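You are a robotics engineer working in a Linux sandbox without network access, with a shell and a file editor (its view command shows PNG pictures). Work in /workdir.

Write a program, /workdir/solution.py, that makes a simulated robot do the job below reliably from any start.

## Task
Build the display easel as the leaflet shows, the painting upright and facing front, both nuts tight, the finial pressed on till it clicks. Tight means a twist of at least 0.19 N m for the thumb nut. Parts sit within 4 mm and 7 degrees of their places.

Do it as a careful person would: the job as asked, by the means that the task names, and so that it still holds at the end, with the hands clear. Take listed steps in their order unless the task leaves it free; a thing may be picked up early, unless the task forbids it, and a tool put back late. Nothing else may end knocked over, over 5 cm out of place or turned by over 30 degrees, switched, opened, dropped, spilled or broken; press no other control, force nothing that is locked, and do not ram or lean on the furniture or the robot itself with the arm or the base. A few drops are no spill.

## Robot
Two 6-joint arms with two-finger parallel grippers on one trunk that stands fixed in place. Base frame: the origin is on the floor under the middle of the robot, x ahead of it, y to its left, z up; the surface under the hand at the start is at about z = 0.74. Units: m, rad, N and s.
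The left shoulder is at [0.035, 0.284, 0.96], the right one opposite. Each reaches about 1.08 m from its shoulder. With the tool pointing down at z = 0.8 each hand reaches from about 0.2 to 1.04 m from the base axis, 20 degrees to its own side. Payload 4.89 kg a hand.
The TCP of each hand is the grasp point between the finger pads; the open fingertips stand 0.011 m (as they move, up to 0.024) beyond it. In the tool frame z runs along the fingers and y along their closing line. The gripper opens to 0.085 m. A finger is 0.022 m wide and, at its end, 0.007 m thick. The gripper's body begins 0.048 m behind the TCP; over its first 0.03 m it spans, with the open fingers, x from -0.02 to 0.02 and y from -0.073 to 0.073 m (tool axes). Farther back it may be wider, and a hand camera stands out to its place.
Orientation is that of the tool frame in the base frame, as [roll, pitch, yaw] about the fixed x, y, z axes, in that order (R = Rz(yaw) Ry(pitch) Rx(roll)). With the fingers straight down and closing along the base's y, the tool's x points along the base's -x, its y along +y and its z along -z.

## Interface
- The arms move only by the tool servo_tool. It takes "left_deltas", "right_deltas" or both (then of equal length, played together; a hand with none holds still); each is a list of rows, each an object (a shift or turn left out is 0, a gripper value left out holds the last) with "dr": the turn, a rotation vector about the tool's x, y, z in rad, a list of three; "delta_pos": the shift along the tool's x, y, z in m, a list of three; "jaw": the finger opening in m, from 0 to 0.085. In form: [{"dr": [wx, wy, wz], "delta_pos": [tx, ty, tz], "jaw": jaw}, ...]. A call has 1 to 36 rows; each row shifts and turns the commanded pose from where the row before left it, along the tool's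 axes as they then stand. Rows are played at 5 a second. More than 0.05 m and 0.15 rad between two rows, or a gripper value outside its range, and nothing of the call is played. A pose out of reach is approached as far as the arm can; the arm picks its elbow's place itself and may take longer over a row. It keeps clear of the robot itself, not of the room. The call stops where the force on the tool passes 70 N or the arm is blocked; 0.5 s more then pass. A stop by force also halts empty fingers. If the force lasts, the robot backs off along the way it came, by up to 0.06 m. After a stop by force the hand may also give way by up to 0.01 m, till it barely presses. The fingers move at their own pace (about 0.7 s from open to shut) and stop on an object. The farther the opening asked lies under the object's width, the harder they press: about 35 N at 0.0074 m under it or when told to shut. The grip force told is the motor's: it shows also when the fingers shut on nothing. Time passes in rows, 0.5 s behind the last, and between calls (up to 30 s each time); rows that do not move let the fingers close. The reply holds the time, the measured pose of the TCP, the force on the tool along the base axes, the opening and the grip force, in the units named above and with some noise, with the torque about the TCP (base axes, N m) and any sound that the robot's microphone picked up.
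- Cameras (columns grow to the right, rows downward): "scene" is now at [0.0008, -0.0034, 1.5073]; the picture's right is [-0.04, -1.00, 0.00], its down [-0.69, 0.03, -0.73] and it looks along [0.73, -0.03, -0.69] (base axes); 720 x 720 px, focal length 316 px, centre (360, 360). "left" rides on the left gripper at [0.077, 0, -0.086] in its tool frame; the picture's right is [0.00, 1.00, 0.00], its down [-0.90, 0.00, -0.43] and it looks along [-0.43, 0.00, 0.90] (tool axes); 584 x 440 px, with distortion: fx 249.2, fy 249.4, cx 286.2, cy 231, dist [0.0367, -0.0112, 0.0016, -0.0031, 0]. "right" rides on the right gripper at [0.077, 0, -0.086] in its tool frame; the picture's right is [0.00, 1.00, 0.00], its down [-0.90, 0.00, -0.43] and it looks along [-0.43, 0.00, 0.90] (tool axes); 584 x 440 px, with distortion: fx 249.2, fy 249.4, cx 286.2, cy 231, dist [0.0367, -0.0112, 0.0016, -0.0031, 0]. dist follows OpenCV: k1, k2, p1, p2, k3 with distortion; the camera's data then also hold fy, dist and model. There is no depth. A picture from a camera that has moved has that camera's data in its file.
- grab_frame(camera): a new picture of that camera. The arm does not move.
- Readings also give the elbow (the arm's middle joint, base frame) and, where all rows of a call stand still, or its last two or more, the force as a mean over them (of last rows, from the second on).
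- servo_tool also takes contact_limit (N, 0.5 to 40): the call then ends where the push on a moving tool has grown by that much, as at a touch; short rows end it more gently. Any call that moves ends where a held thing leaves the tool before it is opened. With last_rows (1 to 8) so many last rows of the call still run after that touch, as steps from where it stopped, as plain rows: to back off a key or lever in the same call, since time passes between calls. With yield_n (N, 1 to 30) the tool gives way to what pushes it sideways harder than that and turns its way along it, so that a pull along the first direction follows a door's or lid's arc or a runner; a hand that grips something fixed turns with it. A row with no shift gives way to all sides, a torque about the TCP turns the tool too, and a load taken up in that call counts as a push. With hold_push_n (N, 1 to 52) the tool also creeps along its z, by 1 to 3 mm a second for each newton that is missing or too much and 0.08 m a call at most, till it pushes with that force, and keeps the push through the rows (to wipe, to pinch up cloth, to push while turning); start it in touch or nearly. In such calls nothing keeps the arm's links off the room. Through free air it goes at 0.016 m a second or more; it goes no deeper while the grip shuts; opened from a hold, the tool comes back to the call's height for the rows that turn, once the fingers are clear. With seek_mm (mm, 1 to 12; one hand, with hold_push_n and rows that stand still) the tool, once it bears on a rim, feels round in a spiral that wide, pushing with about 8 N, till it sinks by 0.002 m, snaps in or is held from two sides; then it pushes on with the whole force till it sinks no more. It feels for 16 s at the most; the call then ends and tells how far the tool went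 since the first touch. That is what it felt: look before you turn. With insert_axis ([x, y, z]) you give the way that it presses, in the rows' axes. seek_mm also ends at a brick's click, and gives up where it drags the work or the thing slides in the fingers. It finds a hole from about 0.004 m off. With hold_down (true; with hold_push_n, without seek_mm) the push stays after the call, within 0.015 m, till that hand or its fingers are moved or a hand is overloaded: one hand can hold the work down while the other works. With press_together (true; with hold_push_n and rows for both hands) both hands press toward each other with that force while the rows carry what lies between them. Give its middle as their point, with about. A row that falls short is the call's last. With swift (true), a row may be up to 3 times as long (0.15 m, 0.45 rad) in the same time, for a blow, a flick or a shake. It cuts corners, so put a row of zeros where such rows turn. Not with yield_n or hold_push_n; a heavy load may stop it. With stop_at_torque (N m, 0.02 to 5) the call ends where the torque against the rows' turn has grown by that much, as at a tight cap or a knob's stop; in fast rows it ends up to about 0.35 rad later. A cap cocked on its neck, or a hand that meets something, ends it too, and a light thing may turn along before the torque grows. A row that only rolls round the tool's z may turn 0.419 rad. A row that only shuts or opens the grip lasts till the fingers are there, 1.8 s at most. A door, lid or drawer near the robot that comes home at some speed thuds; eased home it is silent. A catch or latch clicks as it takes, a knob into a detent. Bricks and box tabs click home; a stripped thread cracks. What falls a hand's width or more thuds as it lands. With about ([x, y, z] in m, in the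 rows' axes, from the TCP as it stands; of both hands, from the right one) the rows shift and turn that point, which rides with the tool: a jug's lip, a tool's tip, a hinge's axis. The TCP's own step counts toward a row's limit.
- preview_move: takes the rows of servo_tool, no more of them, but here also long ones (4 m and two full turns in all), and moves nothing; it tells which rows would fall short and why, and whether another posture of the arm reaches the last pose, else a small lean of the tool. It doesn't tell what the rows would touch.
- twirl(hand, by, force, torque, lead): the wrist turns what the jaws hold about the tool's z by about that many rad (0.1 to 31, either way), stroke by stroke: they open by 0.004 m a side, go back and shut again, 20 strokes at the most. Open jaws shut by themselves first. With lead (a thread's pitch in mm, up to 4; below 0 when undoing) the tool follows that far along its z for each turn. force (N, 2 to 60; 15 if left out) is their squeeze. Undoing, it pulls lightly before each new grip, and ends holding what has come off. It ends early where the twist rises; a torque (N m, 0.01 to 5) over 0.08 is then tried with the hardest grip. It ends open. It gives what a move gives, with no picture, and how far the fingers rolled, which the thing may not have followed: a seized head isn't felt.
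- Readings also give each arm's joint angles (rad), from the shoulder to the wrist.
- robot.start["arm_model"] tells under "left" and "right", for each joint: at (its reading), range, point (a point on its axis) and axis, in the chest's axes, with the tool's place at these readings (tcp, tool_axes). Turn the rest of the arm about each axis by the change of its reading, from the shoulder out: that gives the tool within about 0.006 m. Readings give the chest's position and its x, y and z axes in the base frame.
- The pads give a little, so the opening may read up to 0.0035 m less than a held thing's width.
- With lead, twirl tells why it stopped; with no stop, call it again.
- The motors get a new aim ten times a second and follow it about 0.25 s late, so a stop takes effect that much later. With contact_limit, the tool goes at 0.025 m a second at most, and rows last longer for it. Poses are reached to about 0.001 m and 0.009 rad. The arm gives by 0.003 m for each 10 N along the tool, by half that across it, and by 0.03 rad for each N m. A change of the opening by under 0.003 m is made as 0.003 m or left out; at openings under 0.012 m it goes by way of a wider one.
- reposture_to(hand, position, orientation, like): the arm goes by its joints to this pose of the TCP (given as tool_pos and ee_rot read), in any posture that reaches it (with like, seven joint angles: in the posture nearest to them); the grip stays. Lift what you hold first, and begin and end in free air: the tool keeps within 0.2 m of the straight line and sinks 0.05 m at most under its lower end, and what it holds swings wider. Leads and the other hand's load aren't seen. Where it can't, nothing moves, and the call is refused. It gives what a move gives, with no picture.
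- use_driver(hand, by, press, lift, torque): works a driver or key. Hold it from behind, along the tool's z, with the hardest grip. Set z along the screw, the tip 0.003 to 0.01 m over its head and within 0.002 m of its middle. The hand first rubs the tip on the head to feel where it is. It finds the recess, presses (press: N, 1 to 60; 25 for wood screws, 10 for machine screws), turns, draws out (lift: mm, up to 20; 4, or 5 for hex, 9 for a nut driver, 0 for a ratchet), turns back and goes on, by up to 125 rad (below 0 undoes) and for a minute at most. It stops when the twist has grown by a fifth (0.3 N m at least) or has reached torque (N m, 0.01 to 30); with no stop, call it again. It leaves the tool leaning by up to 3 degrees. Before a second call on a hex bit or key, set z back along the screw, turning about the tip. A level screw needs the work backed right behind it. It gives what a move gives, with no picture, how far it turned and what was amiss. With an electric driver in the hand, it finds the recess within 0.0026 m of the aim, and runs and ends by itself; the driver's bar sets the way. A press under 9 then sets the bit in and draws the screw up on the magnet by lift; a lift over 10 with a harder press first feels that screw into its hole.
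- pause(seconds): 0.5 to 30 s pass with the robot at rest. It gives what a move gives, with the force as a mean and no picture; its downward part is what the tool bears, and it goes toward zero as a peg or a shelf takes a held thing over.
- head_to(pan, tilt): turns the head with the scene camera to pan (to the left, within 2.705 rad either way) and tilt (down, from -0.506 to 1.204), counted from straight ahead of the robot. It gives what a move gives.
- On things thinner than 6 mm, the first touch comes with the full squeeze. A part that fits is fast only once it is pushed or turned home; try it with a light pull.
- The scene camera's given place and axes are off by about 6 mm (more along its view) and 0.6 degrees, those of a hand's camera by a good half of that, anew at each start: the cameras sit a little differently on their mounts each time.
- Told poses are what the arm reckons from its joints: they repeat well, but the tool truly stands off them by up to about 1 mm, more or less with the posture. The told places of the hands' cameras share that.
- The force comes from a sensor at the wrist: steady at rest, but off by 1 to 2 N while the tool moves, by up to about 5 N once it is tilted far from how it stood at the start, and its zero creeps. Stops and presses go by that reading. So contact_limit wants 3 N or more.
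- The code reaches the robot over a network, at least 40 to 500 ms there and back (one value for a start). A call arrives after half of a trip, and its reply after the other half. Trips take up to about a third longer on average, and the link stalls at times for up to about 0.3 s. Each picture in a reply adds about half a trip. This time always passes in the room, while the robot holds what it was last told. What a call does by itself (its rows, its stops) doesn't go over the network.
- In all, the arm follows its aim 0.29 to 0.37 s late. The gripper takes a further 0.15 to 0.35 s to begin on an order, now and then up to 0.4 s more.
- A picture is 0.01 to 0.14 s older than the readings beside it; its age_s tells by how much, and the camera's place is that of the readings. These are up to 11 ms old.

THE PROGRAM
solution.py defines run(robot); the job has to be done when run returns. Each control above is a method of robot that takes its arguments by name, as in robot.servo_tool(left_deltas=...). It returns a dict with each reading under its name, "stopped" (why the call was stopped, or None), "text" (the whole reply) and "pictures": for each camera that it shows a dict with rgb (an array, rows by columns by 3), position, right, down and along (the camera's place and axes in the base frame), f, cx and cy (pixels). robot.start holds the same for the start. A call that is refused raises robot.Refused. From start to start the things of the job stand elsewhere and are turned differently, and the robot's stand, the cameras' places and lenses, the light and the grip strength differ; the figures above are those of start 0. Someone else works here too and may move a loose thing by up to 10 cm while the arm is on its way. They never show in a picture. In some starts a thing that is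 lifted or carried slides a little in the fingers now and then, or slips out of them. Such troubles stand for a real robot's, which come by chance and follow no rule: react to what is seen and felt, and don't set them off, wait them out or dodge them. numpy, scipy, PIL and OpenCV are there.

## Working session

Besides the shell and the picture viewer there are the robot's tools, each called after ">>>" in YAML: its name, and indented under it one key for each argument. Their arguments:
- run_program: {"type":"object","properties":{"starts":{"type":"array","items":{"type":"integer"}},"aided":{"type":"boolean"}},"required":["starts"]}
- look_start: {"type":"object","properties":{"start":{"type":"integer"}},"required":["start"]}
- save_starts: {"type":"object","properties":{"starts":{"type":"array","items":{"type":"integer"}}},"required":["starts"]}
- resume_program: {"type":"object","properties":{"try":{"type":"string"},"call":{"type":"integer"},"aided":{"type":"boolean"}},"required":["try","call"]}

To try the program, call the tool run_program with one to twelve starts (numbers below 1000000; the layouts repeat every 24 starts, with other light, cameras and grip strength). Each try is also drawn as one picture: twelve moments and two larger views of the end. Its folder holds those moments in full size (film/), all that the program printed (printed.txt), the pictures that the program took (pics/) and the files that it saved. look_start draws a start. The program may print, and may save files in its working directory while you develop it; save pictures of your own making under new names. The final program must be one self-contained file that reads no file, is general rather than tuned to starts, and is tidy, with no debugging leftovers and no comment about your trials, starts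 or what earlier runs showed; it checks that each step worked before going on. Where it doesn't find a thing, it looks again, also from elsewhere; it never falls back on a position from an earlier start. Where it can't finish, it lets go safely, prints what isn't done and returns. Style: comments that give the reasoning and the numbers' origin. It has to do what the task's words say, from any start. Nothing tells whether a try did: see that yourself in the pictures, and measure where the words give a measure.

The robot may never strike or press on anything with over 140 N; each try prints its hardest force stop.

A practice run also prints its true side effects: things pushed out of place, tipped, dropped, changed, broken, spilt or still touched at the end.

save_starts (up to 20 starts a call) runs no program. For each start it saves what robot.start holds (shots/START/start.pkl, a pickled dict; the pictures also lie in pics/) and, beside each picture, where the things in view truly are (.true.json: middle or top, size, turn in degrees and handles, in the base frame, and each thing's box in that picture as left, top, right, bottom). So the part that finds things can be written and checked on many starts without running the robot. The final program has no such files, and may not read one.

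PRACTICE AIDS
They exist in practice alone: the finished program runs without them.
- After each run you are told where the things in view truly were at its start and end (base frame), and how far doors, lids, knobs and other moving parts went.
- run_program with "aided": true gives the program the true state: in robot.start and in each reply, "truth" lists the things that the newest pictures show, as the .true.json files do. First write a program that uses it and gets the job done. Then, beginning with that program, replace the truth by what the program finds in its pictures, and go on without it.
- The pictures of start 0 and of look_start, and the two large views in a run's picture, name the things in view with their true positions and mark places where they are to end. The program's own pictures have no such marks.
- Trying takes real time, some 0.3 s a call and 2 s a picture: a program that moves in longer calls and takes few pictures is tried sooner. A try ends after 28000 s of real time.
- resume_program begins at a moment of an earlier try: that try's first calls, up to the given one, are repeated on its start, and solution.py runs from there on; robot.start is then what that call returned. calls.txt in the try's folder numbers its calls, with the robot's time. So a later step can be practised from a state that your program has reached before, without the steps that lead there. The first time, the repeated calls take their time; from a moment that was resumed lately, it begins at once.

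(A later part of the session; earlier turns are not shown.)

```bash
cd /workdir; cat src/h_table.py
```

```text
# ------------------------------------------------------------------------------------------------
# Work on the table: finding things, picking them up, and making room
# ------------------------------------------------------------------------------------------------

WOODEN = ['base', 'ledge', 'rail', 'upright', 'upright', 'mast']
SMALL = ['clamp', 'painting', 'peg', 'peg', 'finial', 'nut', 'nut']
# The agreement is 0.5 to 0.8 for a thing rightly placed, and mostly under 0.35 if not. Shadow can
# halve it, so less is asked of a thing that is expected than of one that is searched for.
SURE, LIKELY, FAINT = 0.42, 0.25, 0.15
# The tool tilts 60 degrees either way, so one grasp rights a thing by this much in the cosine of its
# tilt. That can bring the fingers' corners lower than the thing, which is then let go over a gap.
MOST_GAIN, GAPS = 1.6, (0, 5, 10)
DRAG_YAWS = (0, -30, 30, -60, 60)
MOUNT_SPREAD = (3, 3, 4.5, 0.3, 0.3, 0.3)       # of a hand camera, a good half of the scene camera's

# Where the hands look at the table from: x, y to the hand's own side, z, yaw toward that side,
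# tilt. The first four cover what is in reach, with turns that show how each camera is mounted.
LOOKOUTS = [(800, 360, 1040, 0, -8), (840, 180, 1000, -80, 0), (830, 290, 980, 40, 5),
            (880, 330, 1000, 0, 20), (700, 480, 1000, 60, 0), (680, 200, 1000, -30, -5)]


def on_edge(part):
    return part.kind in ('ledge', 'clamp', 'rail') and abs(part.pose[2, 2]) < 0.3 and abs(part.pose[2, 0]) < 0.3


class Bench:
    """The loose parts on the table."""

    def __init__(self, rig):
        self.rig = rig
        self.loose = []
        self.missing = []               # the kinds that have to be looked for
        self.last_seen = np.zeros(3)    # where the latest of them went astray
        self.failed = []                # tool poses at which a part could not be taken
        self.first_views = []
        self.free = None                # grid cells on which something may be set down
        self.reserved = Boxes()         # but for the room that the base needs on its way

    def look_round(self, arms, lookouts):
        for arm in arms:
            for x, y, z, yaw, tilt in lookouts:
                for rise in (0, 70):
                    pose = shift(x - rise, arm.sign * (y + rise), z + rise) @ pointing(arm.sign * yaw, tilt)
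                    if arm.clearance(pose, FULL_OPEN, self.rig.obstacles()) > 20:
                        self.rig.travel(arm, pose, FULL_OPEN)
                        yield self.rig.view(arm.side)
                        break
            self.rig.park(arm)

    def survey(self):
        rig = self.rig
        self.first_views = [rig.view(camera, picture) for camera, picture in rig.robot.start['pictures'].items()]
        self.first_views += self.look_round(rig.arms, LOOKOUTS[:4])
        self.calibrate(self.first_views)
        table = TableMap(self.first_views)
        for kind in WOODEN + SMALL:
            if kind == SMALL[0]:
                rig.things += filter(None, [table.find_leaflet(rig.things)])    # whose drawings could mislead
            part = table.find(kind, rig.things)
            if part and table.agreement(part, rig.things) > SURE:
                self.add(part)
            else:
                self.missing.append(kind)

    def calibrate(self, views):
        """The cameras sit some mm off their told places. Seen from several sides, the long wooden
        parts tell by how much. Each view is first free to find the right edges by itself; the
        views of one camera are then made to share one correction."""
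        before = {view.camera: (view, view.pose) for view in views}
        mounts = [Freedom([view for view in views if view.camera == camera],
                          np.array(MOUNT_SPREAD) * (2 if camera == 'scene' else 1)) for camera in before]
        for _ in range(3):
            table, parts = TableMap(views), []
            for kind in WOODEN:
                parts += filter(None, [table.find(kind, parts)])
            singles = [Freedom([view], MOUNT_SPREAD) for view in views]
            freedoms = singles + [lying(part) for part in parts] + mounts
            Fit(views, parts, freedoms)
            for _ in range(2):
                for single in singles:
                    single.narrow(6)
                fit = Fit(views, parts, freedoms, search=False)
            if all(fit.agreement(part) > SURE + 0.1 for part in parts):
                break
        for camera, (view, pose) in before.items():
            self.rig.mounts[camera] = self.rig.mounts[camera] @ inv(pose) @ view.pose

    def map_table(self):
        """Notes where things may be set down, and the stands under the painting and the pegs,
        which have to stay where they are."""
        painting, = self.of_kind('painting')
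        guesses = {'holder': [painting.pose],
                   'rest': [peg.pose @ shift(x, -22) for peg in self.of_kind('peg') for x in (-24, 24)]}
        for kind, poses in guesses.items():
            stands = [Part(kind, shift(*pose[:2, 3], TABLE) @ rz(heading(pose[:, 0]))) for pose in poses]
            self.rig.things.append(max(stands, key=lambda stand: Fit(
                self.first_views, [stand], [lying(stand, 1)], self.rig.things).agreement(stand)))
        bare = TableMap(self.first_views).bare | covered(self.loose, margin=15)
        self.free = cv2.morphologyEx(bare.astype(np.uint8), cv2.MORPH_CLOSE, np.ones((7, 7), np.uint8)) > 0
        self.first_views = []

    def of_kind(self, kind):
        return [part for part in self.loose if part.kind == kind]

    def add(self, part):
        self.rig.things.append(part)
        self.loose.append(part)

    def lose(self, part):
        self.rig.things.remove(part)
        self.loose.remove(part)
        self.missing.append(part.kind)
        self.last_seen = part.middle

    def arms_by(self, point):
        """Both arms, the nearer one first."""
        return self.rig.arms if point[1] > 0 else self.rig.arms[::-1]

    def look_closely(self, part):
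        """Two near views of a part, from different sides."""
        views = []
        for arm, azimuth in itertools.product(self.arms_by(part.middle), (-45, 45)):
            if len(views) < 2:
                views += filter(None, [self.rig.aim(arm, part.middle, azimuth, 55)])
        self.rig.park(*self.rig.arms)
        return views

    def look_for(self, kind):
        """Looks from more and more places, and closely at what seems to be the part. Returns it,
        with the map that shows it. At last a likely match will do, as grasping it checks it."""
        rig, views, suspects = self.rig, [], []
        tall = [thing for thing in rig.things if thing.middle[2] > TABLE + 40]
        rounds = itertools.product((LOOKOUTS[:3], LOOKOUTS[3:]), self.arms_by(self.last_seen))
        for (lookouts, arm), enough in zip(rounds, (SURE, SURE, SURE, LIKELY)):
            views += [*self.look_round([arm], lookouts), rig.view('scene')]
            for _ in range(3):
                table = TableMap(views, tall)
                part = table.find(kind, rig.things, fallen=True)
                if not part or any(norm(part.middle - suspect.middle) < 50 for suspect in suspects):
                    if part and table.agreement(part, rig.things) > enough:
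                        return part, table
                    break
                suspects.append(part)
                views += self.look_closely(part)
        raise Trouble(f'the {kind} is nowhere to be seen')

    def search(self):
        """Finds the missing parts, and measures afresh the neighbours that they may have struck."""
        while self.missing:
            part, table = self.look_for(self.missing[0])
            self.missing.pop(0)
            neighbours = [other for other in self.loose if other.boxes.gap(part.boxes) < 40]
            self.add(part)
            for other in neighbours:
                if table.agreement(other, self.rig.things, 2) < LIKELY:
                    self.lose(other)

    def still_there(self, part, view, reach):
        """Measures a part afresh in a close view; it may have moved by about the reach. The hand's
        shadow weakens the edges: weak ones move nothing, and the colour has to bear them out."""
        trial = Part(part.kind, part.pose)
        others = [thing for thing in self.rig.things if thing is not part]
        agreement = Fit([view], [trial], [lying(trial, reach)], others).agreement(trial)
        if agreement < FAINT or norm(trial.middle - part.middle) > 3 * reach:
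            return False
        if agreement > LIKELY:
            part.pose = trial.pose
        return part.kind == 'painting' or view.filled(trial) > 0.9

    def grasps(self, arms, kind, pose):
        """The grasps within reach, but for any like one that has failed."""
        return [grasp for grasp in grasps_at(arms, kind, pose)
                if all(norm(difference(grasp.tool(pose), tool)) > 12 for tool in self.failed)]

    def take_hold(self, part, grasp):
        """Closes in on a part by stages, with a look at each: it may be moved at the last moment."""
        rig, arm, hold = self.rig, grasp.arm, grasp.hold
        rig.travel(arm, standoff(grasp.approach(part.pose)), hold.opening + 1.3 * grasp.lean)
        view = rig.view(arm.side)
        seen = self.still_there(part, view, 3) and (part.kind not in POST_KINDS or view.tip_shown(part) > -0.3)
        if seen:
            rig.slide(arm, standoff(grasp.approach(part.pose), 14))
            seen = self.still_there(part, rig.view(arm.side), 1.5)
        approach, tool = grasp.picking(part.pose)[1:]
        if seen:
            rig.slide(arm, standoff(approach, 13))
            rig.slide(arm, approach, 20, contact_limit=12)
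            seen = norm(difference(arm.pose, approach)[:3]) < 3 and self.still_there(part, rig.view(arm.side), 1.5)
        if seen and grasp.lean:
            rig.set_jaws(arm, hold.opening + 4)
            rig.slide(arm, tool, 25, contact_limit=10)
        if seen:
            rig.set_jaws(arm, 0)
        if not (seen and -6 < arm.opening - hold.width < 1.5):
            self.failed.append(tool)
            rig.set_jaws(arm, max(hold.opening, arm.opening))
            rig.slide(arm, standoff(approach))
            raise Astray(part)
        arm.part, arm.grasp, arm.in_hand, arm.source = part, grasp, grasp.in_hand, tool @ grasp.in_hand

    def pick(self, part, grasp):
        """A painting that was tipped is drawn out of its holder along its own height."""
        self.take_hold(part, grasp)
        arm = grasp.arm
        self.rig.slide(arm, shift(*25 * arm.source[:3, 2] if grasp.lean else (0, 0, 20)) @ arm.pose, 50)

    def let_go(self, arm):
        arm.part = None
        self.rig.set_jaws(arm, arm.grasp.hold.opening)

    def set_down(self, arm, pose):
        rig, part, tool = self.rig, arm.part, arm.tool_for(pose)
        rig.travel(arm, shift(z=20) @ tool)
        rig.slide(arm, shift(z=-2) @ tool, 15, contact_limit=5)
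        self.let_go(arm)
        part.pose = pose
        rig.slide(arm, arm.pose @ shift(z=-RETREAT))

    def has_place(self, part, others, room):
        return part.boxes.gap(others) > room and self.free[covered([part], margin=12)].all()

    def spots(self, part, rest):
        """Free poses on the table for a part: near at hand and facing the robot first."""
        others = boxes_of(thing for thing in self.rig.things if thing is not part) + self.reserved
        turns = [0] if part.kind in ROUND_KINDS and rest[2, 2] == 1 else range(-180, 180, 30)
        places = itertools.product(range(640, 900, 25), range(-550, 551, 25), turns)
        for x, y, turn in sorted(places, key=lambda place: (abs(place[0] - 720) + abs(place[1] - part.middle[1])) / 2
                                 + abs(place[2])):
            placed = Part(part.kind, resting(part.kind, rest, x, y, turn - 90))
            if self.has_place(placed, others, 28):      # room for a finger
                yield placed.pose

    def clear_grasps(self, part, pose):
        """The grasps that nothing would be in the way of, if the part lay at some pose."""
        around = self.rig.obstacles([part])
        return (grasp for grasp in self.grasps(self.arms_by(part.middle), part.kind, pose)
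                if has_room(grasp, part.kind, grasp.picking(pose), around))

    def can_right(self, part, pose):
        """Whether a hand could turn a part toward the right way up, if it lay at some pose."""
        around, grasps = self.rig.obstacles([part]), list(self.clear_grasps(part, pose))
        rest = next(rest for rest in RESTS[part.kind] if rest[2, 2] - pose[2, 2] < MOST_GAIN)
        x, y, _ = Part(part.kind, pose).middle
        goals = (shift(z=GAPS[-1]) @ resting(part.kind, rest, x, y, yaw) for yaw in range(0, 360, 60))
        return any(best_grasp(grasps, part.kind, pose, around, [goal], around) for goal in goals)

    def shift_to(self, part, poses, wanted, gap=0):
        """Moves a part to the first wanted pose to which a hand can bring it, if there is one. It is
        let go with some gap left under it."""
        around, grasps = self.rig.obstacles([part]), list(self.clear_grasps(part, part.pose))
        for pose in itertools.islice(poses, 300) if grasps else ():
            goals = [shift(z=gap) @ pose, shift(z=40) @ pose]
            grasp = best_grasp(grasps, part.kind, part.pose, around, goals, around)
            if grasp and wanted(pose):
                self.pick(part, grasp)
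                self.set_down(grasp.arm, goals[0])
                part.pose = pose
                return True
        return False

    def slide_base(self, base, way):
        """The base can only be gripped 54 mm off its middle, where its 7 N would twist it out of a
        weak grip. So it stays on the table, raised just as far as the arm and the pads give under that
        load, which takes the friction off. A half turn may take more than one grasp."""
        rig = self.rig

        def stretch(grasp):
            around = rig.obstacles([base]) + rig.other(grasp.arm).boxes()
            for count, pose in enumerate(way):
                tools = grasp.tool(pose), grasp.tool(pose) @ shift(z=-RETREAT)
                if not (np.isfinite(strain(grasp.arm, *tools)) and has_room(grasp, 'base', tools, around)):
                    return way[:count]
            return way

        def merit(grasp):
            count = len(stretch(grasp))
            return count > 0, -grasp.hold.cost, count, -grasp.cost

        while way:
            rig.park(*rig.arms)
            grasp = max(self.clear_grasps(base, base.pose), key=merit, default=None)
            poses = grasp and stretch(grasp)
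            if not poses:
                self.drag(base)
            arm = grasp.arm
            self.take_hold(base, grasp)
            arrived = rig.play(arm, [arm.tool_for(shift(z=3) @ pose) for pose in [base.pose, *poses]])
            self.let_go(arm)
            rig.slide(arm, arm.pose @ shift(z=-RETREAT))
            if not arrived:
                raise Astray(base)
            base.pose, way = poses[-1], way[len(poses):]

    def stroke(self, part, start, moves, yaws):
        """Lowers the shut fingers' edge toward a point until it touches, and takes it through some
        shifts from there. Tells whether a hand had room to."""
        rig, around = self.rig, self.rig.obstacles([part])
        for tilt, yaw, arm in itertools.product((30, 45, 60, 15, 0), yaws, self.arms_by(part.middle)):
            tool = shift(*start) @ pointing(yaw, tilt) @ inv(LOWER_EDGE)
            if all(arm.clearance(shift(*move + (0, 0, 4)) @ tool, 0, around) > 2 for move in moves):
                rig.travel(arm, shift(z=45) @ tool, 0)
                rig.slide(arm, tool, 15, contact_limit=8)
                rig.play(arm, [shift(*move - (0, 0, 1)) @ arm.pose for move in moves], contact_limit=25)
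                rig.slide(arm, shift(z=45) @ arm.pose)
                return True
        return False

    def tip_over(self, part):
        """Pushes a part that stands on its edge over onto its underside, if it has room to fall. A
        finger's back meets it 11 mm below its top, and rises with it so as not to hold it down."""
        others = boxes_of(thing for thing in self.rig.things if thing is not part)
        corners = part.boxes.corners().reshape(-1, 3)
        for side in (-1, 1)[:1 + (part.kind == 'rail')]:       # which is alike on both faces
            way = side * unit(part.pose[:3, 2] * (1, 1, 0))
            height, thickness = np.ptp(corners[:, 2]), np.ptp(corners @ way)
            x, y, _ = part.middle + way * (height + thickness) / 2
            fallen = Part(part.kind, resting(part.kind, FLAT[0], x, y, heading(part.pose[:, 0])))
            start = part.middle + (0, 0, height / 2 - 13) - way * (thickness / 2 + 20)
            moves = np.linspace(0, (way + (0, 0, 0.3)) * (16 + height / 2), 7)
            if self.has_place(fallen, others, 0) and self.stroke(part, start, moves, heading(way) + np.array((-90, 90))):
                raise Astray(part)

    def drag(self, part):
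        """Slides a part to where it can be grasped or tipped over, with the shut fingers pressing on
        its middle. These reach farther than a grasp does, and need no room beside the part."""
        others = boxes_of(thing for thing in self.rig.things if thing is not part)
        room = min(part.boxes.gap(others), 5) - 2
        for distance, angle in itertools.product((60, 110, 160), sorted(range(0, 360, 30), key=lambda a: abs(a - 180))):
            moves = np.linspace(0, distance * rz(angle)[:3, 0], distance // 10 + 1)
            stops = [Part(part.kind, shift(*move) @ part.pose) for move in moves[1:]]
            if not all(self.has_place(stop, others, room) for stop in stops):
                continue
            handy = stops[-1].boxes.gap(others) > 45 if on_edge(part) else any(self.clear_grasps(part, stops[-1].pose))
            if handy and self.stroke(part, part.middle, moves, DRAG_YAWS):
                raise Astray(part)      # it may have turned, or stayed behind
        raise Trouble(f'no way to move the {part.kind}')

    def near_edge(self, y):
        """The x of the table's near edge."""
        return GRID_X[self.free[:, np.abs(GRID_Y[0] - y).argmin()].argmax(), 0]

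    def level_grasp(self, y):
        """An arm, and the pose at which its level fingers reach to just short of the table's edge,
        one over and one under a painting that juts out there. Or None."""
        for arm, roll in itertools.product(self.arms_by((0, y)), (90, -90)):
            tool = shift(self.near_edge(y) - 4 - fingertip(16), y, TABLE + 8) @ pointing(0, 90) @ rz(roll)
            if np.isfinite(strain(arm, tool, shift(-70) @ tool, shift(z=60) @ tool)):
                return arm, tool
        return None

    def lift_off_edge(self, painting):
        """Takes the painting by the part of it that juts out over the table's edge, and stands it up."""
        rig, hold = self.rig, HOLDS['painting'][0]
        if Fit(self.look_closely(painting), [painting], [lying(painting, 6)], rig.things).agreement(painting) < LIKELY:
            raise Astray(painting)
        arm, tool = self.level_grasp(painting.middle[1])
        rig.travel(arm, shift(-70) @ tool, hold.opening)
        if not rig.slide(arm, tool, 20, contact_limit=6):
            rig.slide(arm, shift(-5) @ arm.pose)
        rig.set_jaws(arm, 0)
        if not -6 < arm.opening - hold.width < 1.5:
            rig.set_jaws(arm, hold.opening)
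            rig.slide(arm, shift(-70) @ tool)
            raise Astray(painting)
        arm.part, arm.in_hand, arm.source = painting, inv(arm.pose) @ painting.pose, painting.pose
        arm.grasp = Grasp(arm, hold, FLAT[0], arm.in_hand, 0, 0)
        rig.slide(arm, shift(z=60) @ arm.pose, 50)
        self.put_away(arm)

    def put_away(self, arm):
        """Lays what an arm holds back on the table."""
        part, around = arm.part, self.rig.obstacles([arm.part])
        near = [arm.source] if norm(arm.source[:3, 3] - part.pose[:3, 3]) < 40 else []
        for pose in itertools.chain(near, *(self.spots(part, rest) for rest in RESTS.get(part.kind, FLAT))):
            for alike in ALIKE.get(part.kind, FLAT):
                tools = [arm.tool_for(pose @ alike) @ shift(z=-back) for back in (0, RETREAT)]
                if all(tool[2, 2] < -0.3 and arm.clearance(tool, arm.grasp.hold.opening, around) > 0 for tool in tools):
                    return self.set_down(arm, pose @ alike)
        raise Trouble(f'no place to put the {part.kind} down')
```

```bash
cd /workdir; cat src/i_build.py
```

```text
# ------------------------------------------------------------------------------------------------
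# Building
# ------------------------------------------------------------------------------------------------

@dataclass
class Step:
    name: str
    kind: str
    side: str           # the hand that does it best
    seat: np.ndarray    # the part's place, in the base's frame
    depth: float        # how far it goes from where it first meets the easel
    looks: tuple        # azimuth and elevation of the other hand's views, for that hand on the right

    def before_seat(self, distance):
        """Pegs go in from the front, all else from above."""
        return self.seat @ (shift(y=-distance) if self.kind == 'peg' else shift(z=distance))


def on_post(x, z):
    return shift(x, POST_Y, SOCKET_FLOOR + z)


PEG_TOP = PEG_HOLE + 5.2
CLAMP_Z = PEG_TOP + 101
RAIL_TOP = SHOULDER + 12
SOCKET_LOOKS, TOP_LOOKS = ((70, 30), (120, 35)), ((30, 15), (110, 15))
STEPS = [
    # From left to right, so that no post hides the next socket from the right hand's camera.
    Step('left upright', 'upright', 'left', on_post(-POST_X, 0), BASE_TOP - SOCKET_FLOOR, SOCKET_LOOKS),
    Step('mast', 'mast', 'left', on_post(0, 0), BASE_TOP - SOCKET_FLOOR, SOCKET_LOOKS),
    Step('right upright', 'upright', 'left', on_post(POST_X, 0), BASE_TOP - SOCKET_FLOOR, SOCKET_LOOKS),
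    Step('right peg', 'peg', 'right', on_post(POST_X, PEG_HOLE) @ shift(y=-7), 17.5, ((65, 20),)),
    Step('left peg', 'peg', 'right', on_post(-POST_X, PEG_HOLE) @ shift(y=-7), 17.5, ((65, 20),)),
    Step('ledge', 'ledge', 'right', on_post(0, PEG_TOP), PIN_TIP - PEG_TOP, TOP_LOOKS),
    # Nothing guides the painting sideways, so it is last watched from the front.
    Step('painting', 'painting', 'right', on_post(0, PEG_TOP + 9) @ shift(y=-27.6) @ rx(-7), 14,
         ((60, 20), (10, 15))),
    Step('clamp', 'clamp', 'right', on_post(0, CLAMP_Z), PIN_TIP - CLAMP_Z, ((60, 15), (120, 15))),
    Step('rail', 'rail', 'right', on_post(0, SHOULDER), PIN_TIP - SHOULDER, TOP_LOOKS),
    Step('left nut', 'nut', 'left', on_post(-POST_X, RAIL_TOP), STUD_TIP - RAIL_TOP, TOP_LOOKS),
    Step('right nut', 'nut', 'left', on_post(POST_X, RAIL_TOP), STUD_TIP - RAIL_TOP, TOP_LOOKS),
    Step('finial', 'finial', 'left', on_post(0, MAST_TOP), PIN_TIP - MAST_TOP, TOP_LOOKS),
]
TIGHT = 0.25        # N m: the 0.19 asked for, and twice the sensor's noise
PATIENCE = 12       # troubles borne in one step; all but a part gone astray count twice
SITE = np.array([720, 10])      # both hands reach down onto all three posts of a base that stands here


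def sliding(start, pivot, turn, end):
    """A part's poses, a row apart, as it slides to a pivot, turns there, and slides on to an end."""
    origin = start[:2, 3]
    stops = np.array([[*origin, 0], [*pivot, 0], [*pivot, turn], [*end, turn]])
    return [shift(x, y) @ rz(angle) @ shift(*-origin) @ start for first, last in itertools.pairwise(stops)
            for x, y, angle in np.linspace(first, last, int(norm((last - first) / (8, 8, 3))) + 2)[1:]]


def swept(part, way):
    return boxes_of(Part(part.kind, pose) for pose in way[::-3])


class Builder:
    def __init__(self, robot):
        self.rig = Rig(robot)
        self.bench = Bench(self.rig)
        self.base = self.site = None
        self.built = {}         # the parts on the easel, by the names of their steps
        self.finished = set()   # those steps whose parts are also checked and fast

    # -- Planning --------------------------------------------------------------------------------

    def choose_site(self):
        """Where the base shall stand, facing the robot, with the fewest parts in its way."""
        bench, base = self.bench, self.bench.of_kind('base')[0]
        fixed = [thing for thing in self.rig.things if thing not in bench.loose or thing.kind in STANDS]

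        def cost(pose):
            placed = Part('base', pose)
            if not bench.has_place(placed, boxes_of(fixed), 30):
                return np.inf
            in_the_way = sum(placed.boxes.gap(part.boxes) < 18 for part in bench.loose if part is not base)
            # The nuts lie on the left, so it saves handing one over if that hand reaches both studs.
            far_stud = tool_on(HOLDS['nut'][0], pose @ on_post(POST_X + 10, STUD_TIP + 30) @ shift(y=10), 0, 0)
            return in_the_way + min(2, strain(self.rig.left, far_stud)) + (((pose[:2, 3] - SITE) / 55) ** 2).sum()

        self.site = min((shift(*SITE + (x, y), TABLE) @ rz(-90) for x in range(-30, 61, 10)
                         for y in range(-80, 81, 10)), key=cost)

    def in_the_way(self, part, way):
        """The things that a part would come closer to on a way, or hem in at its end."""
        passing, last = swept(part, way), swept(part, way[-1:])
        return [thing for thing in self.rig.things if thing is not part and (
            thing.boxes.gap(passing, 12) < min(12, thing.boxes.gap(part.boxes) - 2) or thing.boxes.gap(last) < 18)]

    def clear_way(self, part, ways):
        """Clears that one of some ways which asks for the fewest parts to be moved, and none that
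        has to stay. Returns it."""
        bench = self.bench

        def cost(way):
            things = self.in_the_way(part, way)
            return sum(thing not in bench.loose or thing.kind in STANDS for thing in things), len(things), len(way)

        way = min(ways, key=cost)
        bench.reserved = swept(part, way)
        while blocking := self.in_the_way(part, way):
            if blocking[0] not in bench.loose:
                raise Trouble(f'no way to move the {part.kind}')
            self.free_up(blocking[0])
        bench.reserved = Boxes()
        return way

    def direct_grasp(self, step, part, pose, ignored=()):
        """A grasp that takes a part from a pose straight to its seat, on the easel as it will then be."""
        site = self.base.pose if self.base else self.site
        earlier = [Part('base', site)] + [Part(done.kind, site @ done.seat) for done in STEPS[:STEPS.index(step)]]
        around = boxes_of(earlier) + self.rig.obstacles(
            [part, *ignored, *self.built.values(), self.base, *self.bench.of_kind('base')])
        way = [site @ step.before_seat(distance) for distance in np.linspace(0, step.depth + 25, 7)]
        arms = sorted(self.rig.arms, key=lambda arm: arm.side != step.side)
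        grasps = [grasp for grasp in self.bench.grasps(arms, part.kind, pose) if grasp.direct]
        return best_grasp(grasps, part.kind, pose, around, way, around)

    def make_handy(self, part, step=None):
        """Moves a part to where it is out of the way and can be taken straight to its seat; one that
        lies on its head first has to go on its side. Tells whether there was a way to."""
        bench = self.bench
        step = step or next(step for step in STEPS if step.kind == part.kind and step.name not in self.built)
        for index, rest in enumerate(RESTS.get(part.kind, FLAT)):
            def wanted(pose):
                return self.direct_grasp(step, part, pose) or (index and bench.can_right(part, pose))

            gain = rest[2, 2] - part.pose[2, 2]
            gaps = GAPS if 0.5 < gain < MOST_GAIN else GAPS[:1] if abs(gain) < 0.2 else ()
            if any(bench.shift_to(part, bench.spots(part, rest), wanted, gap) for gap in gaps):
                return True
        return False

    def free_up(self, part, step=None):
        """Makes a part handy, or else one of the neighbours that keep the fingers from it."""
        gaps = {other: other.boxes.gap(part.boxes) for other in self.bench.loose
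                if other is not part and other.kind not in ('base', 'painting')}
        neighbours = sorted((other for other in gaps if gaps[other] < 25), key=gaps.get)
        if part.kind == 'painting' and abs(part.pose[2, 1]) > 0.9:
            return self.stand_up(part)
        if self.make_handy(part, step):
            return
        if on_edge(part):
            self.bench.tip_over(part)
        if not any(map(self.make_handy, neighbours)):
            self.bench.drag(part)

    def stand_up(self, painting):
        """A painting that has fallen flat is too wide for the jaws. It is slid until it juts out
        26 mm over the table's near edge, which leaves its middle at least as far within."""
        bench, origin = self.bench, painting.pose[:2, 3]
        outline = 1 / np.abs(painting.pose[0, :3] / painting.shape.boxes.halves[0]).max()      # along x
        ends = [origin + (bench.near_edge(y) + outline - 26, y) - painting.middle[:2]
                for y in range(-480, 481, 40) if bench.level_grasp(y)]
        pivots = [origin + step for step in itertools.product((0, -90, -180), range(-160, 161, 80))]
        way = self.clear_way(painting, (sliding(painting.pose, pivot, 0, end) for pivot in pivots for end in ends))
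        if not bench.stroke(painting, painting.middle, [(pose - painting.pose)[:3, 3] for pose in way], DRAG_YAWS):
            raise Trouble('no way to move the painting')
        painting.pose = way[-1]
        bench.lift_off_edge(painting)

    def place_base(self):
        bench = self.bench
        base, = bench.of_kind('base')
        self.choose_site()
        turn = difference(base.pose, self.site)[5]
        turns = [turn, turn - 360 * np.sign(turn)][:1 + (abs(turn) > 150)]
        choices = itertools.product(itertools.product(range(680, 921, 30), range(-120, 121, 30)), turns)
        bench.slide_base(base, self.clear_way(base, (sliding(base.pose, *choice, self.site[:2, 3]) for choice in choices)))
        self.rig.park(*self.rig.arms)
        views = [self.rig.aim(arm, base.middle, -arm.sign * 60, 45, 260) for arm in self.rig.arms]
        self.rig.park(*self.rig.arms)
        if Fit(list(filter(None, views)), [base], [lying(base, 3)], self.rig.things).agreement(base) < LIKELY:
            raise Astray(base)
        bench.loose.remove(base)
        self.base = base

    def fetch_outliers(self):
        """Fetches what the easel would later put out of reach."""
        for part in list(self.bench.loose):
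            steps = [step for step in STEPS if step.kind == part.kind]
            if not any(self.direct_grasp(step, part, part.pose, self.bench.loose) for step in steps):
                self.make_handy(part)

    # -- Measuring -------------------------------------------------------------------------------

    def measure(self, views, arm=None, looseness=1.0):
        """Fits the easel, and the part that an arm holds, to some views."""
        parts = [self.base, *self.built.values()]
        freedoms = [Freedom(parts, np.array((2, 2, 0.2, 0.03, 0.03, 0.8)) * looseness, self.base.pose)]
        freedoms += [Freedom([view], (0.6, 0.6, 0.6, 0.1, 0.1, 0.1)) for view in views]
        if arm:
            # The pads centre a part and square it up; along them it can slide and turn.
            spread = (2, 0.5, 2, 0, 0, 0) if arm.part.kind in ROUND_KINDS else (3, 0.7, 3, 1, 3, 1)
            freedoms.append(Freedom([arm.part], np.array(spread) * looseness, arm.pose))
        for part in self.built.values():
            if part.kind in POST_KINDS:          # they rock in their sockets
                freedoms.append(Freedom([part], (0.2, 0.2, 0.2, 1, 1, 0.7), part.pose @ shift(z=12)))
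            else:
                freedoms.append(Freedom([part], (1.2, 1.2, 1, 1.5, 1, 1), part.pose @ shift(*part.shape.middle)))
        fit = Fit(views, parts + [arm.part] * bool(arm) if arm else parts, freedoms, self.rig.things)
        if arm:
            arm.in_hand = inv(arm.pose) @ arm.part.pose
        return fit

    def target(self, step, distance=0):
        """The pose some way before a step's seat, on the easel as it stands. Posts lean, so what
        goes onto one is placed by that post, but is kept square with the base."""
        pose = self.base.pose @ step.before_seat(distance)
        if step not in STEPS[:3]:
            post = next(post for post in STEPS[:3] if post.seat[0, 3] == step.seat[0, 3])
            pose[:2, 3] = (self.built[post.name].pose @ inv(post.seat) @ step.before_seat(distance))[:2, 3]
        return pose

    def across(self, height):
        """A level frame midway between the uprights, its x running from one to the other."""
        left, right = (apply(self.built[f'{side} upright'].pose, (0, 0, height)) for side in ('left', 'right'))
        return shift(*(left + right)[:2] / 2, TABLE + SOCKET_FLOOR + height) @ rz(heading(right - left))

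    def close_in(self, arm, goal):
        """Brings the held part to a pose that depends on the easel, checked by both cameras."""
        rig = self.rig
        for _ in range(4):
            rig.settle(arm, arm.tool_for(goal()))
            self.measure([rig.view('left'), rig.view('right')], arm, 0.3)
            off = difference(goal(), arm.part.pose)
            if norm(off[:3]) < 0.7 and norm(off[3:]) < 0.7:
                break

    def line_up(self, step, arm):
        """Brings the held part to just short of where it meets the easel."""
        rig, eye = self.rig, self.rig.other(arm)
        rig.travel(arm, arm.tool_for(self.target(step, step.depth + 22)))
        point = self.target(step, step.depth + 8)[:3, 3]
        views, seated = [rig.view(arm.side)], arm.boxes(arm.tool_for(self.target(step)))
        for azimuth, elevation in step.looks:
            views += filter(None, [rig.aim(eye, point, -eye.sign * azimuth, elevation, avoid=seated)])
        if len(views) < 2 or self.measure(views, arm).agreement(arm.part) < FAINT:
            raise Trouble(f'could not make out how the {step.name} is held')
        if step.kind == 'painting':
            turn = way_round(arm.part, views, rig.things)
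            if not np.allclose(turn, np.eye(4)):
                arm.in_hand, arm.part.pose = arm.in_hand @ turn, arm.part.pose @ turn
                raise Trouble('the painting is the wrong way round')
        self.close_in(arm, lambda: self.target(step, step.depth + 5))
```

```bash
cd /workdir; cat src/j_insert.py src/k_run.py
```

```text
    # -- Putting in. Each way of doing so tells whether the part got home. -------------------------

    def push(self, arm, goal, force, within=2.0, speed=12):
        """Moves the held part toward a pose until it meets something. A chamfer can stop it for a
        moment, so it has three goes. Tells whether it got to within some mm of that pose."""
        way = unit(goal[:3, 3] - arm.part.pose[:3, 3])
        for _ in range(3):
            self.rig.slide(arm, arm.tool_for(goal), speed, contact_limit=force)
            if (goal[:3, 3] - arm.part.pose[:3, 3]) @ way < within:
                return True
        return False

    def feel_in(self, arm, mouth, depth):
        """Tries the held part at a close-fitting hole: as measured, then a little to each side."""
        held = arm.in_hand
        for aside in [np.eye(4)] + [shift(*rz(angle)[:3, 0] * 0.9) for angle in (0, 180, 60, 240, 120, 300)]:
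            arm.in_hand = held @ aside
            self.rig.settle(arm, arm.tool_for(mouth @ shift(z=2.5)))
            if self.push(arm, mouth @ shift(z=-depth - 2), 4, within=4):
                return True
        arm.in_hand = held
        return False

    def put_in(self, step, arm):
        """A post has to square itself up in its socket's mouth, which takes a firmer push."""
        force = 12 if step.kind in POST_KINDS else 6
        return self.push(arm, self.target(step, -2), force, within=4.5, speed=12 if step.depth < 50 else 25)

    def put_in_peg(self, step, arm):
        """A peg that misses its hole pushes the whole easel along, which takes about 3 N."""
        free = self.rig.steady_force(arm)
        self.push(arm, self.target(step, step.depth - 6), 8)
        if (free - self.rig.steady_force(arm)) @ self.base.pose[:3, 1] > 1.8:
            return False
        return self.put_in(step, arm)

    def put_in_ledge(self, step, arm):
        """The pegs' weight tips the uprights forward. So once the ledge is on the mast, it is drawn
        forward, with the mast, until its back has passed their shoulders."""
        if not self.push(arm, self.target(step, SHOULDER + 8 - PEG_TOP), 5):
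            return False
        sideways = difference(self.across(SHOULDER), arm.part.pose)[0]
        forward = min(1.5, 4 + difference(self.base.pose @ on_post(0, SHOULDER), self.across(SHOULDER))[1])
        for turn in (0, 1, -1):
            way = self.across(SHOULDER) @ shift(sideways, -forward) @ rz(turn)
            self.rig.slide(arm, arm.tool_for(way @ shift(z=4)), 20)
            if self.push(arm, way @ shift(z=-10), 4):
                self.push(arm, self.base.pose @ on_post(0, SHOULDER - 25), 6)
                return self.push(arm, self.base.pose @ step.before_seat(-2), 6, within=5, speed=25)
        return False

    def put_in_painting(self, step, arm):
        """Held off its middle, it can droop on the way. So it is centred once it stands on the ledge,
        raised a little so that it does not rock."""
        rig = self.rig
        if not self.put_in(step, arm):
            return False
        for _ in range(4):
            self.measure([rig.view('left'), rig.view('right')], arm)
            aside = difference(self.target(step), arm.part.pose)[0]
            if abs(aside) < 1:
                break
            centred = shift(*-aside * self.base.pose[:3, 0]) @ arm.pose
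            rig.settle(arm, shift(z=1.5) @ centred)
            rig.slide(arm, shift(z=-2) @ centred, 10, contact_limit=4)
        return True

    def put_in_rail(self, step, arm):
        """The mast enters first and is then led to where both holes lie over their studs."""
        if not self.push(arm, self.target(step, STUD_TIP + 3 - SHOULDER), 5):
            return False
        self.close_in(arm, lambda: self.across(STUD_TIP) @ shift(z=3))
        return (self.feel_in(arm, self.across(STUD_TIP), 6)
                and self.push(arm, self.across(STUD_TIP) @ shift(z=SHOULDER - STUD_TIP - 2), 5, within=4.5))

    def wind_back(self, step, arm):
        """A nut is alike all round, so it can be offered with the wrist wound back for a long turn."""
        wrist = solve_joints(arm.side, arm.tool_for(self.target(step, step.depth)))[5]
        arm.in_hand = arm.in_hand @ rz(arm.sign * wrist - 155)

    def put_in_nut(self, step, arm):
        """The nut slips 4 mm onto the stud. One long turn then has to start the thread, since the
        jaws open between the strokes that follow. If it has, a light pull lifts the upright."""
        rig = self.rig
        rig.park(rig.other(arm))
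        free = rig.steady_force(arm)
        if not self.feel_in(arm, self.target(step, step.depth), 4.5):
            return False
        rig.play(arm, [arm.tool_for(arm.part.pose @ rz(-angle)) for angle in range(8, 301, 8)], hold_push_n=3)
        turned = arm.pose
        rig.slide(arm, shift(z=2.5) @ turned, 10)
        caught = rig.steady_force(arm)[2] < free[2] - 0.8
        rig.slide(arm, turned, 10)
        if not caught:      # turned back all the same, so that lifting it cannot pull the upright out
            rig.play(arm, [arm.tool_for(arm.part.pose @ rz(angle)) for angle in range(8, 301, 8)])
        return caught

    def put_in_finial(self, step, arm):
        """The posts have a degree of play, and the painting tips them forward. So the finial also
        serves to lean them back once. That puts their feet against the sockets' front walls, and
        they then come to rest upright."""
        self.rig.sounds = ''
        if not self.feel_in(arm, self.target(step, step.depth), step.depth - 2.5):
            return False
        for back in (4.5, 0.5):
            self.rig.slide(arm, arm.tool_for(self.base.pose @ step.before_seat(1) @ shift(y=back)), 8)
        self.built['mast'].pose = self.base.pose @ on_post(0, 0)
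        return True

    # -- Making fast -----------------------------------------------------------------------------

    def reach_down(self, arm, point):
        """Brings the TCP to a point with the fingers straight down, turned as they are."""
        self.rig.settle(arm, shift(*point) @ pointing(heading(arm.pose[:, 1]) - 90))

    def tighten(self, step, arm):
        """Runs a nut down, about five turns. The hand wanders, so it is centred every four strokes.
        The twist is then measured over a last 3 degrees."""
        rig = self.rig
        for _ in range(8):
            self.reach_down(arm, tool_on(HOLDS['nut'][0], self.target(step, 2.5), 0, 0)[:3, 3])
            if rig.read(rig.robot.twirl(hand=arm.side, by=10.4, force=15, torque=TIGHT, lead=1))['stopped']:
                rig.set_jaws(arm, 0)
                holding, slack = arm.opening > 20, arm.torque[2]
                rig.slide(arm, arm.pose @ rz(3), 20)
                twisted = arm.torque[2] - slack
                rig.set_jaws(arm, HOLDS['nut'][0].opening)
                if not holding:
                    raise Astray(self.built[step.name])
                if twisted > TIGHT:
                    print(f'The {step.name} is tight at {twisted:.2f} N m')
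                    return
        raise Trouble(f'the {step.name} does not get tight')

    def snug_pegs(self):
        """Turning the nuts rocks the uprights, which works the pegs out by 2 or 3 mm. The shut
        fingers' upper edge pushes each one back, until the easel itself starts to give way."""
        rig, arm = self.rig, self.rig.right
        for step in STEPS[3:5]:
            head = apply(self.base.pose @ step.seat, (0, -PEG_HEAD, -4))       # a peg droops in its hole
            touch = shift(*head) @ pointing(heading(self.base.pose[:, 1]), 45) @ inv(UPPER_EDGE)
            way = self.base.pose[:3, 1]
            rig.travel(arm, shift(*-15 * way) @ touch, 0)
            rig.settle(arm, shift(*-8 * way) @ touch)
            free = rig.steady_force(arm)
            for distance in (0, 1.5, 3, 4.5):
                rig.slide(arm, shift(*distance * way) @ touch, 10, contact_limit=8)
                if (free - rig.steady_force(arm)) @ way > 2:
                    break
            rig.slide(arm, shift(*-15 * way) @ touch, 30)
        rig.park(arm)

    def press_home(self, step, arm):
        """The finial would slide in the fingers before it clicks, so their tips press on its top."""
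        rig = self.rig
        top = self.target(step, FINIAL_TOP + fingertip(0))[:3, 3]
        self.reach_down(arm, top + (0, 0, 12))
        rig.set_jaws(arm, 0)
        for force in (22, 30, 40):
            rig.slide(arm, shift(z=top[2] - 16 - arm.pose[2, 3]) @ arm.pose, 10, contact_limit=force)
            self.reach_down(arm, top + (0, 0, 5))
            if 'snap' in rig.sounds or 'click' in rig.sounds:
                return
        raise Trouble('the finial does not click')

    # -- One step --------------------------------------------------------------------------------

    def fetch(self, step):
        """Picks up a part for a step; returns the arm that holds it."""
        for _ in range(6):
            options = [(self.direct_grasp(step, part, part.pose), part) for part in self.bench.of_kind(step.kind)]
            grasp, part = min(options, key=lambda option: option[0].cost if option[0] else np.inf)
            if grasp:
                self.bench.pick(part, grasp)
                return grasp.arm
            self.free_up(part, step)
        raise Trouble(f'no grasp for the {step.name}')

    def check(self, step, views):
        """Whether a part that was let go sits in its place; raises if it is not there at all."""
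        rig, part = self.rig, self.built[step.name]
        for further in (False, True):
            if further:
                rig.park(*rig.arms)
                views = list(filter(None, (rig.aim(arm, part.middle, -arm.sign * 50, 25) for arm in rig.arms)))
            seen = self.measure(views, looseness=1 + further).agreement(part) > LIKELY
            off = difference(self.target(step), part.pose)
            if seen and norm(off[:3]) < 3.5 and norm(off[3:]) < 6:
                return True
        if not seen:
            raise Astray(part)
        return False

    def release(self, step, arm):
        """Lets go of a part in its place and makes it fast; takes hold again if it does not sit right."""
        rig, part = self.rig, arm.part
        self.bench.let_go(arm)
        self.bench.loose.remove(part)
        self.built[step.name] = part
        if step.kind in ROUND_KINDS:
            (self.tighten if step.kind == 'nut' else self.press_home)(step, arm)
            part.pose = self.target(step)
        rig.slide(arm, arm.pose @ shift(z=-RETREAT), 60)
        if self.check(step, [rig.view('left'), rig.view('right')]) or step.kind in ROUND_KINDS:
            return True
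        tool = arm.tool_for(part.pose)
        rig.travel(arm, tool @ shift(z=-RETREAT), arm.grasp.hold.opening)
        rig.slide(arm, tool, 20, contact_limit=8)
        rig.set_jaws(arm, 0)
        arm.part = self.built.pop(step.name)
        self.bench.loose.append(part)
        return False

    def install(self, step):
        if step.name in self.built:
            raise Trouble(f'the {step.name} is on, but not fast')
        arm = self.fetch(step)
        for _ in range(3):
            if step.kind == 'nut':
                self.wind_back(step, arm)
            self.line_up(step, arm)
            if getattr(self, f'put_in_{step.kind}', self.put_in)(step, arm) and self.release(step, arm):
                return self.rig.park(*self.rig.arms)
            self.rig.slide(arm, arm.tool_for(self.target(step, step.depth + 22)), 30)
        raise Trouble(f'the {step.name} would not go in')

    # -- The whole job ---------------------------------------------------------------------------

    def free_hands(self):
        for arm in self.rig.arms:
            if arm.part:
                self.bench.put_away(arm)
        self.rig.park(*self.rig.arms)

    def attempt(self, action, *arguments):
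        """After a trouble the hands are freed, and what has gone astray is looked for."""
        troubles = 0
        while troubles < PATIENCE:
            try:
                if troubles:
                    self.free_hands()
                self.bench.search()
                return action(*arguments)
            except Exception as trouble:        # also a call that the robot refuses
                print(f'Trouble: {trouble}')
                troubles += 1 if isinstance(trouble, Astray) else 2
                if isinstance(trouble, Astray):
                    if trouble.part in self.built.values():
                        self.bench.loose.append(self.built.popitem()[1])
                    self.bench.lose(trouble.part)
        raise Trouble('too many attempts have failed')

    def build(self):
        for action in (self.bench.survey, self.bench.map_table, self.place_base, self.fetch_outliers):
            self.attempt(action)
        for step in STEPS:
            if step.kind == 'finial':
                self.attempt(self.snug_pegs)
            self.attempt(self.install, step)
            self.finished.add(step.name)
        print('The finial has clicked, and the easel is built')

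    def give_up(self):
        """Lays down what the hands hold, and takes them clear."""
        try:
            self.free_hands()
        except Exception as trouble:
            print(f'Trouble: {trouble}')
        print('Not done: ' + ', '.join(step.name for step in STEPS if step.name not in self.finished))


def run(robot):
    builder = Builder(robot)
    try:
        builder.build()
    except Exception as trouble:
        print(f'Giving up: {trouble}')
        builder.give_up()
```

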